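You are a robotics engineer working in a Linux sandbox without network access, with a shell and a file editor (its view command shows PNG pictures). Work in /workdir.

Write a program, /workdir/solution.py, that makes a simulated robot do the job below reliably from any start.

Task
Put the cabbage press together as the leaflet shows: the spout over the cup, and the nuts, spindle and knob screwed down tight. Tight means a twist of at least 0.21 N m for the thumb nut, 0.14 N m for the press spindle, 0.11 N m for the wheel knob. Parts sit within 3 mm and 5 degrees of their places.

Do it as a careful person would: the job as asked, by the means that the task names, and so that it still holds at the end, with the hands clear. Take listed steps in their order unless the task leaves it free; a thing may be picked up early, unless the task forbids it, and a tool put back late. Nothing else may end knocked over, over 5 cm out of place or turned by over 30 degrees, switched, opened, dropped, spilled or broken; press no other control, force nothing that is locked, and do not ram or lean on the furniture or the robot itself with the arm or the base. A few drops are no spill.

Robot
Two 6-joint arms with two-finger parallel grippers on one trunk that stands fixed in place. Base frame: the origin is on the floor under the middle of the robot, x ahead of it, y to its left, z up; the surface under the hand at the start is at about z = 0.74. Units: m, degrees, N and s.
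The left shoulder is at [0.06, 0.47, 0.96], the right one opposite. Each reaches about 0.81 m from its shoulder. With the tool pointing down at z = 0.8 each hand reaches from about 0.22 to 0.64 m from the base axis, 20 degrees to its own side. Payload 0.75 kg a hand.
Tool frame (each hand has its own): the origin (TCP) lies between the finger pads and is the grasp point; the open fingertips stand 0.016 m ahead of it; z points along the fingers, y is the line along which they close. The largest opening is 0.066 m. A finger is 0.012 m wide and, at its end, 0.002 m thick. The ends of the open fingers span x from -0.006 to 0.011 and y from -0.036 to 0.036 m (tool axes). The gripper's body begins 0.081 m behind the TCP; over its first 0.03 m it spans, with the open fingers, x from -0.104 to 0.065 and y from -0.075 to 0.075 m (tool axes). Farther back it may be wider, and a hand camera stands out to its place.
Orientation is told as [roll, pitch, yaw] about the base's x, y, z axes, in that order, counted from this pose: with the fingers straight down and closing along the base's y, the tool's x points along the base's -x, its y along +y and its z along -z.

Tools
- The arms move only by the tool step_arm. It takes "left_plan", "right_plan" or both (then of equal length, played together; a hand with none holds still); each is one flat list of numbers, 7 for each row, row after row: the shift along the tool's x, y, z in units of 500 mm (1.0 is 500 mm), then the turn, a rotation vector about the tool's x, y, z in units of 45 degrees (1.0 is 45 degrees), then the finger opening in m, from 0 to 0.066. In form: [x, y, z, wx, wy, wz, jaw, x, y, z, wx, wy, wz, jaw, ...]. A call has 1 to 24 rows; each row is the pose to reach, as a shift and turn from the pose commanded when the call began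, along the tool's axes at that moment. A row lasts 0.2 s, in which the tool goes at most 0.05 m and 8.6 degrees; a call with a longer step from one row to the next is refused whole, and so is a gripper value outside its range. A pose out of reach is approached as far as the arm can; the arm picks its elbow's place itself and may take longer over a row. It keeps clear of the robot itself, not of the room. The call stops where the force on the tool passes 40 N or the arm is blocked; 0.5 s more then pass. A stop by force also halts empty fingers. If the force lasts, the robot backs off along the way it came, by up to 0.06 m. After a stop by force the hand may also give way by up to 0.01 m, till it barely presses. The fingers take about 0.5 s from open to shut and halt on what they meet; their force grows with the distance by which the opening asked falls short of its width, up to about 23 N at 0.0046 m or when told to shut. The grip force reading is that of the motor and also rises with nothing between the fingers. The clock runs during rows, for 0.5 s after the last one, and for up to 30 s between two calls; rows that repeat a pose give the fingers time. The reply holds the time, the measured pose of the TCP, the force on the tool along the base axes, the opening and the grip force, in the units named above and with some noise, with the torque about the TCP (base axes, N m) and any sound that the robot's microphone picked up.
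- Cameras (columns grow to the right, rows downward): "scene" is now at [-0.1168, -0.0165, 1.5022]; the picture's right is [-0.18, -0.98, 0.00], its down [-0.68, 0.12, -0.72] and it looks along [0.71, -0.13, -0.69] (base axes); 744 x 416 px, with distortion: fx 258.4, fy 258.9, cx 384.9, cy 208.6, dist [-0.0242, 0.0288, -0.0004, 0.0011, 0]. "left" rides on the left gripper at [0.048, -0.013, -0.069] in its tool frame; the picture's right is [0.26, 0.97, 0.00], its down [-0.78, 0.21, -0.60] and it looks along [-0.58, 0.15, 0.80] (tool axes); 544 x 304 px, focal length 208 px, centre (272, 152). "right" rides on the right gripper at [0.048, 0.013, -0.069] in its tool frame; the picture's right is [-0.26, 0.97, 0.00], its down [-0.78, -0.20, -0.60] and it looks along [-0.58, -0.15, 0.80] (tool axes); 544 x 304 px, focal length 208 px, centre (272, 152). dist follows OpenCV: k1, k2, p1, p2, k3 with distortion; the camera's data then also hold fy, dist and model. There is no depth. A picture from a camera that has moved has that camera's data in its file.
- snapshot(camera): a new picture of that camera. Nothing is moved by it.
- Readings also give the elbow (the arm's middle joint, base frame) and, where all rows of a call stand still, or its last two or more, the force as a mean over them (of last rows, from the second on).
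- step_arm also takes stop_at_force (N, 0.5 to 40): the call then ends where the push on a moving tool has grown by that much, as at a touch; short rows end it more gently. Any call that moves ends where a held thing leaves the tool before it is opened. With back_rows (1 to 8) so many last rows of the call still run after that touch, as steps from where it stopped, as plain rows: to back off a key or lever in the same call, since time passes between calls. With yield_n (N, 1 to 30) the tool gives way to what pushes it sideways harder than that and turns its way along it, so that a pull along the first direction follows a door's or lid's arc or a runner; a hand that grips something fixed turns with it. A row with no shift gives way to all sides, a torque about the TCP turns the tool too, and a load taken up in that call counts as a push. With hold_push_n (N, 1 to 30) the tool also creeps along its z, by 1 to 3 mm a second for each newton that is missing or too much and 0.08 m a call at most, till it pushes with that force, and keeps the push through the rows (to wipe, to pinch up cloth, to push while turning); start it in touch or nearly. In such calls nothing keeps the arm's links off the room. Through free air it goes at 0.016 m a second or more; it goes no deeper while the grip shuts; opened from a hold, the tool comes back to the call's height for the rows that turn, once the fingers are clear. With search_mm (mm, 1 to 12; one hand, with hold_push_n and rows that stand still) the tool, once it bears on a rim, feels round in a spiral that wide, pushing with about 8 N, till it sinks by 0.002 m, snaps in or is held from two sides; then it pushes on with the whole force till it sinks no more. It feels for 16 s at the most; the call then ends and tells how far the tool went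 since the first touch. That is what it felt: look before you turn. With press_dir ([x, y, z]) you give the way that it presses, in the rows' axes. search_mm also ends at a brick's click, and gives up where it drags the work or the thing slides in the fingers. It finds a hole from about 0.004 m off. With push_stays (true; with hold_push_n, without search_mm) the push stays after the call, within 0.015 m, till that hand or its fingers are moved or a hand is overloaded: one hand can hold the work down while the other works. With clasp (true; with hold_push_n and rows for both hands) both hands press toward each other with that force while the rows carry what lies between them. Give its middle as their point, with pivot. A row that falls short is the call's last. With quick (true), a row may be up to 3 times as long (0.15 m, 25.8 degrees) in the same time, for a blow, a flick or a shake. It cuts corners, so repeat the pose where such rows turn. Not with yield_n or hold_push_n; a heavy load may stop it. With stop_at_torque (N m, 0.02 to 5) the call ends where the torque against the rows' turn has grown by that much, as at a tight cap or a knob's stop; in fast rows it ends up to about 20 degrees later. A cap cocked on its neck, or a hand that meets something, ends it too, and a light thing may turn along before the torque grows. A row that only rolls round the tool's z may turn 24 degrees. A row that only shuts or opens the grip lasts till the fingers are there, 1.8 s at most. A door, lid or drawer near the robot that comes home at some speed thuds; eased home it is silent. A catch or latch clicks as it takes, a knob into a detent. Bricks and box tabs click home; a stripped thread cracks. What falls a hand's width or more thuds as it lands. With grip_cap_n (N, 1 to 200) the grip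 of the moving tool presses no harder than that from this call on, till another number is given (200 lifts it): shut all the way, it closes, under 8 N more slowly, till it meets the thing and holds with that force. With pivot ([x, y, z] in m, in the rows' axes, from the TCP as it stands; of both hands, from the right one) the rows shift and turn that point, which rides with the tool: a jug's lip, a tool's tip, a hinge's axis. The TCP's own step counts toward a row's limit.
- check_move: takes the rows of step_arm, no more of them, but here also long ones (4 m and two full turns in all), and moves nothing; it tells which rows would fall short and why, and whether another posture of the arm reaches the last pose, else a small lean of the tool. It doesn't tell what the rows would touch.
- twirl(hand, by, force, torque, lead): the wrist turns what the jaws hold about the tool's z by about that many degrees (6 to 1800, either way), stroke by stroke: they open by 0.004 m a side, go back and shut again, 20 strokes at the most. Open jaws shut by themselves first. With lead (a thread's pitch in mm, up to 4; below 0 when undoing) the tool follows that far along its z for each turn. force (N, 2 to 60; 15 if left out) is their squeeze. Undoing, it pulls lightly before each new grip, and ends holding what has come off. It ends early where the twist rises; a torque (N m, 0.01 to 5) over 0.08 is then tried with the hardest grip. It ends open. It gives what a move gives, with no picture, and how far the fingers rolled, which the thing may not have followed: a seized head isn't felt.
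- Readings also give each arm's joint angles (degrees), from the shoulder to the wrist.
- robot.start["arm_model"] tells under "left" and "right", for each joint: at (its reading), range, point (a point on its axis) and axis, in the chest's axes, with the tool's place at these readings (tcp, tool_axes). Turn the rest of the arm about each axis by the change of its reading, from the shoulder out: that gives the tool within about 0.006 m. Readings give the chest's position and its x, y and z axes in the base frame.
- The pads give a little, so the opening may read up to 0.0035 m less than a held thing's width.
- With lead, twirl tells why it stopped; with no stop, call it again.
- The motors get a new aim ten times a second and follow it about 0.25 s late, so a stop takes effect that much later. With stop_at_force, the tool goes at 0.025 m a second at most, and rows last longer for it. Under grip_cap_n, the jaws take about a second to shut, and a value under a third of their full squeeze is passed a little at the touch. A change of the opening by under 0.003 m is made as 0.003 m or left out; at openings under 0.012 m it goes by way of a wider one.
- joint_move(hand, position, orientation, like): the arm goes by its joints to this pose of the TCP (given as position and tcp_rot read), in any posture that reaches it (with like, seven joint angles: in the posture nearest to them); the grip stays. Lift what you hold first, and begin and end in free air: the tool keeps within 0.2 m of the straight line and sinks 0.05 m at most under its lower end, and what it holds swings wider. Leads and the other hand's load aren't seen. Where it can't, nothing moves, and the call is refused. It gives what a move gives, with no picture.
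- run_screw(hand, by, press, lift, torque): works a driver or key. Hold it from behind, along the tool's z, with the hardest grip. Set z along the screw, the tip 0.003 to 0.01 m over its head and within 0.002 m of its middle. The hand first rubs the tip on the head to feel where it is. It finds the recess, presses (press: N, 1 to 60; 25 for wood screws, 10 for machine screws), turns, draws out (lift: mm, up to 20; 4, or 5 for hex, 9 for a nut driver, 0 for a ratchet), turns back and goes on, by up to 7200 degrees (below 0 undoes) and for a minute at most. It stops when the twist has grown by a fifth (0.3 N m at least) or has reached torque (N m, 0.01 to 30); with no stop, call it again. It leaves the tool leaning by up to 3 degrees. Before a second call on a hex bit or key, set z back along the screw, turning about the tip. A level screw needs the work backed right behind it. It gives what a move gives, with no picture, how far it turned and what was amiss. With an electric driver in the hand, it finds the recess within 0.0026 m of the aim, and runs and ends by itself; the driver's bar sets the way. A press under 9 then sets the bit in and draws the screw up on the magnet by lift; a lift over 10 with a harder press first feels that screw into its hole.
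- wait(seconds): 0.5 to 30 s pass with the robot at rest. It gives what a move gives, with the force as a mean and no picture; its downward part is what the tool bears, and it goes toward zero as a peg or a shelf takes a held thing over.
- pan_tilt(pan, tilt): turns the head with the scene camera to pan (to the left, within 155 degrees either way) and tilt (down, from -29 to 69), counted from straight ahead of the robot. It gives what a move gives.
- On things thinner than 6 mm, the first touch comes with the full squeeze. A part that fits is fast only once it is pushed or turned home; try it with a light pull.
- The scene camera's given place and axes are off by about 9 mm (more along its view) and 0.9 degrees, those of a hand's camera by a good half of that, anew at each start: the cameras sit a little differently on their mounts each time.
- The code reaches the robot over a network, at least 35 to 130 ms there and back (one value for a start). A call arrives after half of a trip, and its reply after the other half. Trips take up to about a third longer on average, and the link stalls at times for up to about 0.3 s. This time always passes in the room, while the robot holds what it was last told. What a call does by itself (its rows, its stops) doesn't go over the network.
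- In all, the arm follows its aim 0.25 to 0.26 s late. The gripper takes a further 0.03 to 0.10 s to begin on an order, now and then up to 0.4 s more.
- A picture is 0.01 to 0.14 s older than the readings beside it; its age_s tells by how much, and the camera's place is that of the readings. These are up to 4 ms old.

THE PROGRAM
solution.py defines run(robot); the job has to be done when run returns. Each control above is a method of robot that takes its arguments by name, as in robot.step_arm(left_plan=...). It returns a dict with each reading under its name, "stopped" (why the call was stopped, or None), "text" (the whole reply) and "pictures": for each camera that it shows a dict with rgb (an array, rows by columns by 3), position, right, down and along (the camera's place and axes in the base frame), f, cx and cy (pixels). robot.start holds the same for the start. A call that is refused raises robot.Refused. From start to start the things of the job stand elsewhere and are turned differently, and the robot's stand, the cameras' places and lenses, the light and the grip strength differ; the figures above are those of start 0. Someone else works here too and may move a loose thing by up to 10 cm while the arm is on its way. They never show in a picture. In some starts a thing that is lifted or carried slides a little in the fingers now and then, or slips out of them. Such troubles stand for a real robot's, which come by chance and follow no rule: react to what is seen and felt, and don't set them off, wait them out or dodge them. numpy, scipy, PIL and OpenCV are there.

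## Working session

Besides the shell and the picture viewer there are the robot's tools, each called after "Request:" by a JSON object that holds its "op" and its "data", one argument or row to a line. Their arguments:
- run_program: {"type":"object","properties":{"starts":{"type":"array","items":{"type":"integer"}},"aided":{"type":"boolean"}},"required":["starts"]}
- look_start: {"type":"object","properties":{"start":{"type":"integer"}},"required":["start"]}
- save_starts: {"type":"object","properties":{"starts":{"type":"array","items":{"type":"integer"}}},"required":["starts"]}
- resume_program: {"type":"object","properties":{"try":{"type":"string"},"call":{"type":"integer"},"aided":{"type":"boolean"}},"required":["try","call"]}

Start 0 reads:
time_s: 0.0
left_position: [0.3468, 0.0604, 0.9569]
left_tcp_rot: [1.0, 0.8, -0.4]
left_ft_force: [-0.3, 1.0, 0.0]
left_moment: [-0.01, -0.01, 0.01]
left_gripper_width: 0.066
left_gripper_force: 0.0
left_joint angles: [55.0, 31.1, 0.0, 64.6, 0.1, 85.6, 54.5]
left_elbow: [0.1779, 0.3011, 1.1861]
right_position: [0.3394, -0.2445, 1.0598]
right_tcp_rot: [-0.6, 0.8, 0.1]
right_ft_force: [0.1, 0.8, 0.4]
right_moment: [0.0, -0.01, 0.02]
right_gripper_width: 0.066
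right_gripper_force: 0.1
right_joint angles: [38.9, 0.6, 0.0, 89.4, 0.1, 91.1, 38.7]
right_elbow: [0.109, -0.4311, 1.2589]
chest position: [0.0, -0.0, 0.96]
chest axes: [[1.0, 0.0004, 0.0], [-0.0004, 1.0, 0.0], [0.0, 0.0, 1.0]]
head pan, tilt: [-10.3, 43.6]
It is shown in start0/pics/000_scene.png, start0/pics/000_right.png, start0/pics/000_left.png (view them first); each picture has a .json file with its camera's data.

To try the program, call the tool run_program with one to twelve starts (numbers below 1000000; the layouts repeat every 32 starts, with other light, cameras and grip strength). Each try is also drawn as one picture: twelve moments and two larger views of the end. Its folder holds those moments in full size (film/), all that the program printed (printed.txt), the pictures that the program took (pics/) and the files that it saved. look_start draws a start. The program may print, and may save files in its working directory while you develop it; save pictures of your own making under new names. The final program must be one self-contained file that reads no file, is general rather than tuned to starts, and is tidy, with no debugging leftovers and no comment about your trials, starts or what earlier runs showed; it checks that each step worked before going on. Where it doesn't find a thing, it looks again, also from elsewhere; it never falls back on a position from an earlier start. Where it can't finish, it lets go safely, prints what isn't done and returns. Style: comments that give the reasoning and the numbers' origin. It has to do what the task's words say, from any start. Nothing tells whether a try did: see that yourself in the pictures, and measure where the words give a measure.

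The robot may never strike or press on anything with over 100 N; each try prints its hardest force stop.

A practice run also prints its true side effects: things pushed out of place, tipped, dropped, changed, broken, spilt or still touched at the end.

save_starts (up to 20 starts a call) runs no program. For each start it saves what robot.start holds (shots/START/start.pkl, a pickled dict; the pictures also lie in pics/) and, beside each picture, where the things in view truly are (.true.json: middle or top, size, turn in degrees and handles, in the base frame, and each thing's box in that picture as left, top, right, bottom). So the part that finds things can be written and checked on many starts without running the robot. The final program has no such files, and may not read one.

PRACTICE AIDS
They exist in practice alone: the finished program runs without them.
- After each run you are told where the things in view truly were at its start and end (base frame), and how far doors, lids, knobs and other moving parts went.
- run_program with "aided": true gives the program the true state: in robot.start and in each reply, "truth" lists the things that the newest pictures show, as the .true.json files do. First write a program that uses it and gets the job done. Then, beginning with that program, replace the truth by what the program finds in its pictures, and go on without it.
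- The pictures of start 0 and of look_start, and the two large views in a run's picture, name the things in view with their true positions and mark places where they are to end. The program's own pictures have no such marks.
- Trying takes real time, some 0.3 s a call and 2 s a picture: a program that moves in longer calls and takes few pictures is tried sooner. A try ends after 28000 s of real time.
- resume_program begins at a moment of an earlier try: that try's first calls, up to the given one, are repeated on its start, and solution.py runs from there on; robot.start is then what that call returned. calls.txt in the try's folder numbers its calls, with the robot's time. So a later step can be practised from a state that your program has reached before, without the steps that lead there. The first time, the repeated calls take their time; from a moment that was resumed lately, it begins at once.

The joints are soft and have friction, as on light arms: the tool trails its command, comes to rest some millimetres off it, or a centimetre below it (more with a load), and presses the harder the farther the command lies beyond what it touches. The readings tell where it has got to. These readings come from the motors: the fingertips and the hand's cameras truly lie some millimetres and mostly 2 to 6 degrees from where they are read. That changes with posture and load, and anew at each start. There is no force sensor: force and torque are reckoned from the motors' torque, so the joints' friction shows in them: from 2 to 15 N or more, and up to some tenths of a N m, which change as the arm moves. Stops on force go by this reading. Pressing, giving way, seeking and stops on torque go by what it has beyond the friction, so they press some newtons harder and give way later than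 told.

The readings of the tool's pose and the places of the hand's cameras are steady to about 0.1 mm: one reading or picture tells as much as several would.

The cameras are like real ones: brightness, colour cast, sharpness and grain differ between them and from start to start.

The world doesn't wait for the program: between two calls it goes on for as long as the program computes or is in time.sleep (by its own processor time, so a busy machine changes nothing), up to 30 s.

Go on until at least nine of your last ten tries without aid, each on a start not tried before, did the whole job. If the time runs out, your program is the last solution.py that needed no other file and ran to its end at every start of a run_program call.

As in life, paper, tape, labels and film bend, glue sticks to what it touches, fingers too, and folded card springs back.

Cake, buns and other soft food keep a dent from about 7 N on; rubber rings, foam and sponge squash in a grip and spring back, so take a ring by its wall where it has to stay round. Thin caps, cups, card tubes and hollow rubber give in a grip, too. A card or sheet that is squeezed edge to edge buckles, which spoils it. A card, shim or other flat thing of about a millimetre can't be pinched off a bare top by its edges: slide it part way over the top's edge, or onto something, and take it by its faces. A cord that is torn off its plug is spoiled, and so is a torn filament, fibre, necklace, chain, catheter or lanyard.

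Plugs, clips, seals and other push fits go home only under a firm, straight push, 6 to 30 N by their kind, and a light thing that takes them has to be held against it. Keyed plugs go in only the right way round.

```bash
cd /workdir; ls -laR . | head -50; cat start0/pics/*.json; nproc; free -g; python3 -V; python3 -c "import cv2, scipy, numpy; print(cv2.__version__, scipy.__version__, numpy.__version__)"; pip list 2>/dev/null
```

```text
.:
total 16
drwxr-xr-x  4 agent agent 4096 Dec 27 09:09 .
drwxr-xr-x 22 root  root  4096 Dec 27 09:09 ..
drwxr-xr-x  2 agent agent 4096 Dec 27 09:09 pics
drwxr-xr-x  3 agent agent 4096 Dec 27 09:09 start0

./pics:
total 8
drwxr-xr-x 2 agent agent 4096 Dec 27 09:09 .
drwxr-xr-x 4 agent agent 4096 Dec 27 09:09 ..

./start0:
total 12
drwxr-xr-x 3 agent agent 4096 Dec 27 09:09 .
drwxr-xr-x 4 agent agent 4096 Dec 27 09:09 ..
drwxr-xr-x 2 agent agent 4096 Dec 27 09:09 pics

./start0/pics:
total 916
drwxr-xr-x 2 agent agent   4096 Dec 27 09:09 .
drwxr-xr-x 3 agent agent   4096 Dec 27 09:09 ..
-rw-r--r-- 1 agent agent    195 Jan  1  1970 000_left.json
-rw-r--r-- 1 agent agent 241229 Jan  1  1970 000_left.png
-rw-r--r-- 1 agent agent    200 Jan  1  1970 000_right.json
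-rw-r--r-- 1 agent agent 257517 Jan  1  1970 000_right.png
-rw-r--r-- 1 agent agent    280 Jan  1  1970 000_scene.json
-rw-r--r-- 1 agent agent 417010 Jan  1  1970 000_scene.png
{"position": [0.2998, 0.0461, 1.0265], "right": [-0.2491, 0.9683, 0.02], "down": [0.7852, 0.1898, 0.5894], "along": [0.567, 0.1625, -0.8076], "f": 207.5, "cx": 272.0, "cy": 152.0, "age_s": 0.019}{"position": [0.2915, -0.2317, 1.1302], "right": [0.254, 0.9671, -0.0144], "down": [0.7848, -0.1974, 0.5875], "along": [0.5653, -0.1606, -0.8091], "f": 207.5, "cx": 272.0, "cy": 152.0, "age_s": 0.021}{"position": [-0.1168, -0.0165, 1.5022], "right": [-0.1792, -0.9838, 0.0], "down": [-0.6785, 0.1236, -0.7242], "along": [0.7124, -0.1298, -0.6896], "f": 258.4, "cx": 384.9, "cy": 208.6, "fy": 258.9, "dist": [-0.0242, 0.0288, -0.0004, 0.0011, 0], "model": "radial", "age_s": 0.026}2
               total        used        free      shared  buff/cache   available
Mem:               3           0           3           0           0           3
Swap:              0           0           0
Python 3.13.15
4.12.0 1.16.1 2.3.5
```

View /workdir/start0/pics/000_scene.png

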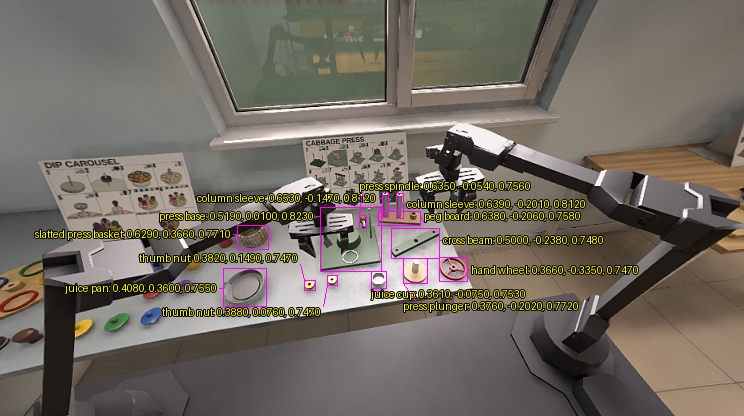

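View /workdir/start0/pics/000_right.png

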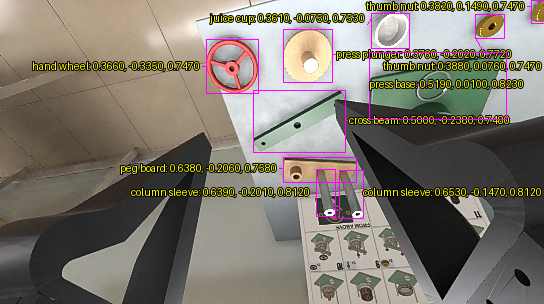

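View /workdir/start0/pics/000_left.png

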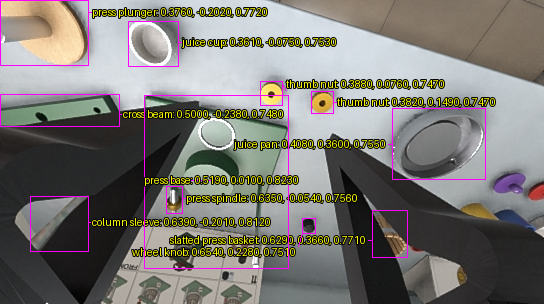

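Request:
{"op": "save_starts", "data": {
  "starts": [0,1,2,3,4,5,6,7,8,9,10,11,12,13,14,15,16,17,18,19]
}}

```text
shots/0: start.pkl, pics/000_scene.true.json, pics/000_right.true.json, pics/000_left.true.json
shots/1: start.pkl, pics/000_scene.true.json, pics/000_right.true.json, pics/000_left.true.json
shots/2: start.pkl, pics/000_scene.true.json, pics/000_right.true.json, pics/000_left.true.json
shots/3: start.pkl, pics/000_scene.true.json, pics/000_right.true.json, pics/000_left.true.json
shots/4: start.pkl, pics/000_scene.true.json, pics/000_right.true.json, pics/000_left.true.json
shots/5: start.pkl, pics/000_scene.true.json, pics/000_right.true.json, pics/000_left.true.json
shots/6: start.pkl, pics/000_scene.true.json, pics/000_right.true.json, pics/000_left.true.json
shots/7: start.pkl, pics/000_scene.true.json, pics/000_right.true.json, pics/000_left.true.json
shots/8: start.pkl, pics/000_scene.true.json, pics/000_right.true.json, pics/000_left.true.json
shots/9: start.pkl, pics/000_scene.true.json, pics/000_right.true.json, pics/000_left.true.json
shots/10: start.pkl, pics/000_scene.true.json, pics/000_right.true.json, pics/000_left.true.json
shots/11: start.pkl, pics/000_scene.true.json, pics/000_right.true.json, pics/000_left.true.json
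shots/12: start.pkl, pics/000_scene.true.json, pics/000_right.true.json, pics/000_left.true.json
shots/13: start.pkl, pics/000_scene.true.json, pics/000_right.true.json, pics/000_left.true.json
shots/14: start.pkl, pics/000_scene.true.json, pics/000_right.true.json, pics/000_left.true.json
shots/15: start.pkl, pics/000_scene.true.json, pics/000_right.true.json, pics/000_left.true.json
shots/16: start.pkl, pics/000_scene.true.json, pics/000_right.true.json, pics/000_left.true.json
shots/17: start.pkl, pics/000_scene.true.json, pics/000_right.true.json, pics/000_left.true.json
shots/18: start.pkl, pics/000_scene.true.json, pics/000_right.true.json, pics/000_left.true.json
shots/19: start.pkl, pics/000_scene.true.json, pics/000_right.true.json, pics/000_left.true.json
```

Request:
{"op": "look_start", "data": {
  "start": 1
}}

```text
time_s: 0.0
left_position: [0.2783, 0.0796, 1.0593]
left_tcp_rot: [1.1, 0.7, -0.2]
left_ft_force: [-0.8, -0.4, 0.0]
left_moment: [0.01, -0.01, 0.0]
left_gripper_width: 0.0659
left_gripper_force: 0.0
left_joint angles: [60.8, 19.0, 0.0, 64.4, 0.1, 98.0, 60.5]
left_elbow: [0.1351, 0.3361, 1.2241]
right_position: [0.3985, -0.2824, 1.0095]
right_tcp_rot: [-0.5, 1.0, 0.2]
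right_ft_force: [-0.2, -0.6, 0.1]
right_moment: [0.02, 0.01, -0.03]
right_gripper_width: 0.0659
right_gripper_force: 0.1
right_joint angles: [29.0, 6.7, 0.0, 91.3, 0.1, 83.2, 28.8]
right_elbow: [0.1419, -0.4239, 1.251]
chest position: [-0.0001, 0.0001, 0.96]
chest axes: [[1.0, 0.0, 0.0], [0.0, 1.0, 0.0], [0.0, 0.0, 1.0]]
head pan, tilt: [12.6, 60.1]
pictures: runs/002_start1/pics/000_scene.png, runs/002_start1/pics/000_right.png, runs/002_start1/pics/000_left.png
```

```bash
cd /workdir; ls shots/0 shots/0/pics; cat shots/0/pics/000_scene.true.json; python3 -c "
import pickle
d=pickle.load(open('shots/0/start.pkl','rb'))
for k,v in d.items():
    if k=='pictures':
        for c,p in v.items(): print(c,{a:(b if a!='rgb' else b.shape) for a,b in p.items()})
    else: print(k,repr(v))
"
```

```text
shots/0:
pics
start.pkl

shots/0/pics:
000_left.json
000_left.png
000_left.true.json
000_right.json
000_right.png
000_right.true.json
000_scene.json
000_scene.png
000_scene.true.json
{"time_s": 0.0, "things": [{"name": "juice cup", "centre": [0.361, -0.075, 0.753], "size": [0.047, 0.047, 0.026], "yaw": -97.0, "tilt": 0, "foot_top_z": [0.74, 0.766], "box": [371, 271, 386, 288]}, {"name": "juice pan", "centre": [0.408, 0.36, 0.755], "size": [0.12, 0.139, 0.03], "yaw": 159.0, "tilt": 0, "foot_top_z": [0.74, 0.77], "box": [223, 268, 266, 306]}, {"name": "slatted press basket", "centre": [0.629, 0.366, 0.771], "size": [0.099, 0.099, 0.062], "yaw": -71.0, "tilt": 0, "foot_top_z": [0.74, 0.802], "box": [237, 225, 268, 249]}, {"name": "press plunger", "centre": [0.376, -0.202, 0.772], "size": [0.084, 0.084, 0.065], "yaw": -165.0, "tilt": 0, "foot_top_z": [0.74, 0.805], "box": [403, 258, 427, 283]}, {"name": "column sleeve", "centre": [0.653, -0.147, 0.812], "size": [0.02, 0.02, 0.121],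 "yaw": -104.0, "tilt": 0, "foot_top_z": [0.752, 0.873], "box": [382, 192, 388, 217]}, {"name": "column sleeve", "centre": [0.639, -0.201, 0.812], "size": [0.02, 0.02, 0.121], "yaw": -104.0, "tilt": 0, "foot_top_z": [0.752, 0.873], "box": [396, 193, 403, 218]}, {"name": "cross beam", "centre": [0.5, -0.238, 0.748], "size": [0.206, 0.032, 0.016], "yaw": -69.0, "tilt": 0, "foot_top_z": [0.74, 0.756], "box": [391, 228, 439, 258]}, {"name": "hand wheel", "centre": [0.366, -0.335, 0.747], "size": [0.092, 0.092, 0.014], "yaw": 2.0, "tilt": 0, "foot_top_z": [0.74, 0.754], "box": [439, 257, 467, 281]}, {"name": "thumb nut", "centre": [0.382, 0.149, 0.747], "size": [0.029, 0.028, 0.015], "yaw": -89.0, "tilt": 0, "foot_top_z": [0.74, 0.755], "box": [304, 280, 315, 290]}, {"name": "thumb nut", "centre": [0.388, 0.076, 0.747], "size": [0.029, 0.028, 0.015], "yaw": 41.0, "tilt": 0, "foot_top_z": [0.74, 0.755], "box": [327, 275, 337, 285]}, {"name": "press spindle", "centre": [0.635, -0.054, 0.756], "size": [0.028, 0.028, 0.082], "yaw": -15.0, "tilt": 99, "foot_top_z": [0.735, 0.777], "box": [359, 215, 366, 228]}, {"name": "wheel knob", "centre": [0.654, 0.228, 0.751], "size": [0.026, 0.025, 0.023], "yaw": -4.0, "tilt": 0, "foot_top_z": [0.74, 0.763]}, {"name": "press base", "centre": [0.519, 0.01, 0.823], "size": [0.21, 0.172, 0.167], "yaw": -90.0, "tilt": 0, "foot_top_z": [0.74, 0.907], "box": [320, 207, 381, 271]}, {"name": "peg board", "centre": [0.638, -0.206, 0.758], "size": [0.17, 0.06, 0.036], "yaw": -104.0, "tilt": 0, "foot_top_z": [0.74, 0.776], "box": [378, 211, 420, 225]}]}stopped None
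text 'time_s: 0.0\nleft_position: [0.3468, 0.0604, 0.9569]\nleft_tcp_rot: [1.0, 0.8, -0.4]\nleft_ft_force: [-0.3, 1.0, 0.0]\nleft_moment: [-0.01, -0.01, 0.01]\nleft_gripper_width: 0.066\nleft_gripper_force: 0.0\nleft_joint angles: [55.0, 31.1, 0.0, 64.6, 0.1, 85.6, 54.5]\nleft_elbow: [0.1779, 0.3011, 1.1861]\nright_position: [0.3394, -0.2445, 1.0598]\nright_tcp_rot: [-0.6, 0.8, 0.1]\nright_ft_force: [0.1, 0.8, 0.4]\nright_moment: [0.0, -0.01, 0.02]\nright_gripper_width: 0.066\nright_gripper_force: 0.1\nright_joint angles: [38.9, 0.6, 0.0, 89.4, 0.1, 91.1, 38.7]\nright_elbow: [0.109, -0.4311, 1.2589]\nchest position: [0.0, -0.0, 0.96]\nchest axes: [[1.0, 0.0004, 0.0], [-0.0004, 1.0, 0.0], [0.0, 0.0, 1.0]]\nhead pan, tilt: [-10.3, 43.6]'
time_s 0.0
left_position [0.3468, 0.0604, 0.9569]
left_tcp_rot [1.0, 0.8, -0.4]
left_ft_force [-0.3, 1.0, 0.0]
left_moment [-0.01, -0.01, 0.01]
left_gripper_width 0.066
left_gripper_force 0.0
left_joint angles [55.0, 31.1, 0.0, 64.6, 0.1, 85.6, 54.5]
left_elbow [0.1779, 0.3011, 1.1861]
right_position [0.3394, -0.2445, 1.0598]
right_tcp_rot [-0.6, 0.8, 0.1]
right_ft_force [0.1, 0.8, 0.4]
right_moment [0.0, -0.01, 0.02]
right_gripper_width 0.066
right_gripper_force 0.1
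right_joint angles [38.9, 0.6, 0.0, 89.4, 0.1, 91.1, 38.7]
right_elbow [0.109, -0.4311, 1.2589]
chest position [0.0, -0.0, 0.96]
chest axes [[1.0, 0.0004, 0.0], [-0.0004, 1.0, 0.0], [0.0, 0.0, 1.0]]
head pan, tilt [-10.3, 43.6]
scene {'position': array([-0.1168, -0.0165,  1.5022]), 'right': array([-0.1792, -0.9838,  0.    ]), 'down': array([-0.6785,  0.1236, -0.7242]), 'along': array([ 0.7124, -0.1298, -0.6896]), 'f': 258.4, 'cx': 384.9, 'cy': 208.6, 'fy': 258.9, 'dist': array([-0.0242,  0.0288, -0.0004,  0.0011,  0.    ]), 'model': 'radial', 'age_s': 0.026, 'rgb': (416, 744, 3)}
right {'position': array([ 0.2915, -0.2317,  1.1302]), 'right': array([ 0.254 ,  0.9671, -0.0144]), 'down': array([ 0.7848, -0.1974,  0.5875]), 'along': array([ 0.5653, -0.1606, -0.8091]), 'f': 207.5, 'cx': 272.0, 'cy': 152.0, 'age_s': 0.021, 'rgb': (304, 544, 3)}
left {'position': array([0.2998, 0.0461, 1.0265]), 'right': array([-0.2491,  0.9683,  0.02  ]), 'down': array([0.7852, 0.1898, 0.5894]), 'along': array([ 0.567 ,  0.1625, -0.8076]), 'f': 207.5, 'cx': 272.0, 'cy': 152.0, 'age_s': 0.019, 'rgb': (304, 544, 3)}
arm_model {'left': {'at': [54.96, 31.09, 0.01, 64.55, 0.11, 85.6, 54.49], 'range': [[-175.0, 175.0], [-104.0, 70.0], [0.0, 0.0], [2.0, 178.0], [-175.0, 175.0], [-105.0, 126.0], [-175.0, 175.0]], 'point': [[0.06, 0.47, -0.0481], [0.06, 0.47, 0.0], [0.06, 0.47, 0.0], [0.1782, 0.3014, 0.2261], [0.2925, 0.1385, 0.2065], [0.3497, 0.057, 0.1966], [0.3482, 0.0587, 0.0919]], 'axis': [[0.0, 0.0, -1.0], [0.8187, 0.5742, 0.0], [0.0, 0.0, 0.0], [0.8187, 0.5742, 0.0], [-0.5714, 0.8147, 0.0984], [0.8186, 0.5744, -0.002], [0.0141, -0.0167, 0.9998]], 'slides': [False, False, False, False, False, False, False], 'tcp': [0.3469, 0.0603, -0.0031], 'tool_axes': [[-0.9999, 0.007, 0.0135], [0.0072, 0.9998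, 0.0166], [-0.0133, 0.0167, -0.9998]]}, 'right': {'at': [38.88, 0.57, 0.0, 89.41, 0.05, 91.12, 38.71], 'range': [[-175.0, 175.0], [-104.0, 70.0], [0.0, 0.0], [2.0, 178.0], [-175.0, 175.0], [-105.0, 126.0], [-175.0, 175.0]], 'point': [[0.06, -0.47, -0.048], [0.06, -0.47, 0.0], [0.06, -0.47, 0.0], [0.1087, -0.4308, 0.2994], [0.2644, -0.3052, 0.2995], [0.3422, -0.2425, 0.2995], [0.3406, -0.2437, 0.1948]], 'axis': [[0.0, 0.0, 1.0], [-0.6276, 0.7785, 0.0], [0.0, 0.0, 0.0], [-0.6276, 0.7785, 0.0], [0.7785, 0.6276, 0.0003], [-0.6276, 0.7785, 0.0009], [-0.0156, -0.0113, -0.9998]], 'slides': [False, False, False, False, False, False, False], 'tcp': [0.3392, -0.2447, 0.0998], 'tool_axes': [[-0.9999, -0.002, 0.0148], [-0.0022, 0.9999, -0.0113], [-0.0148, -0.0113, -0.9998]]}}
```

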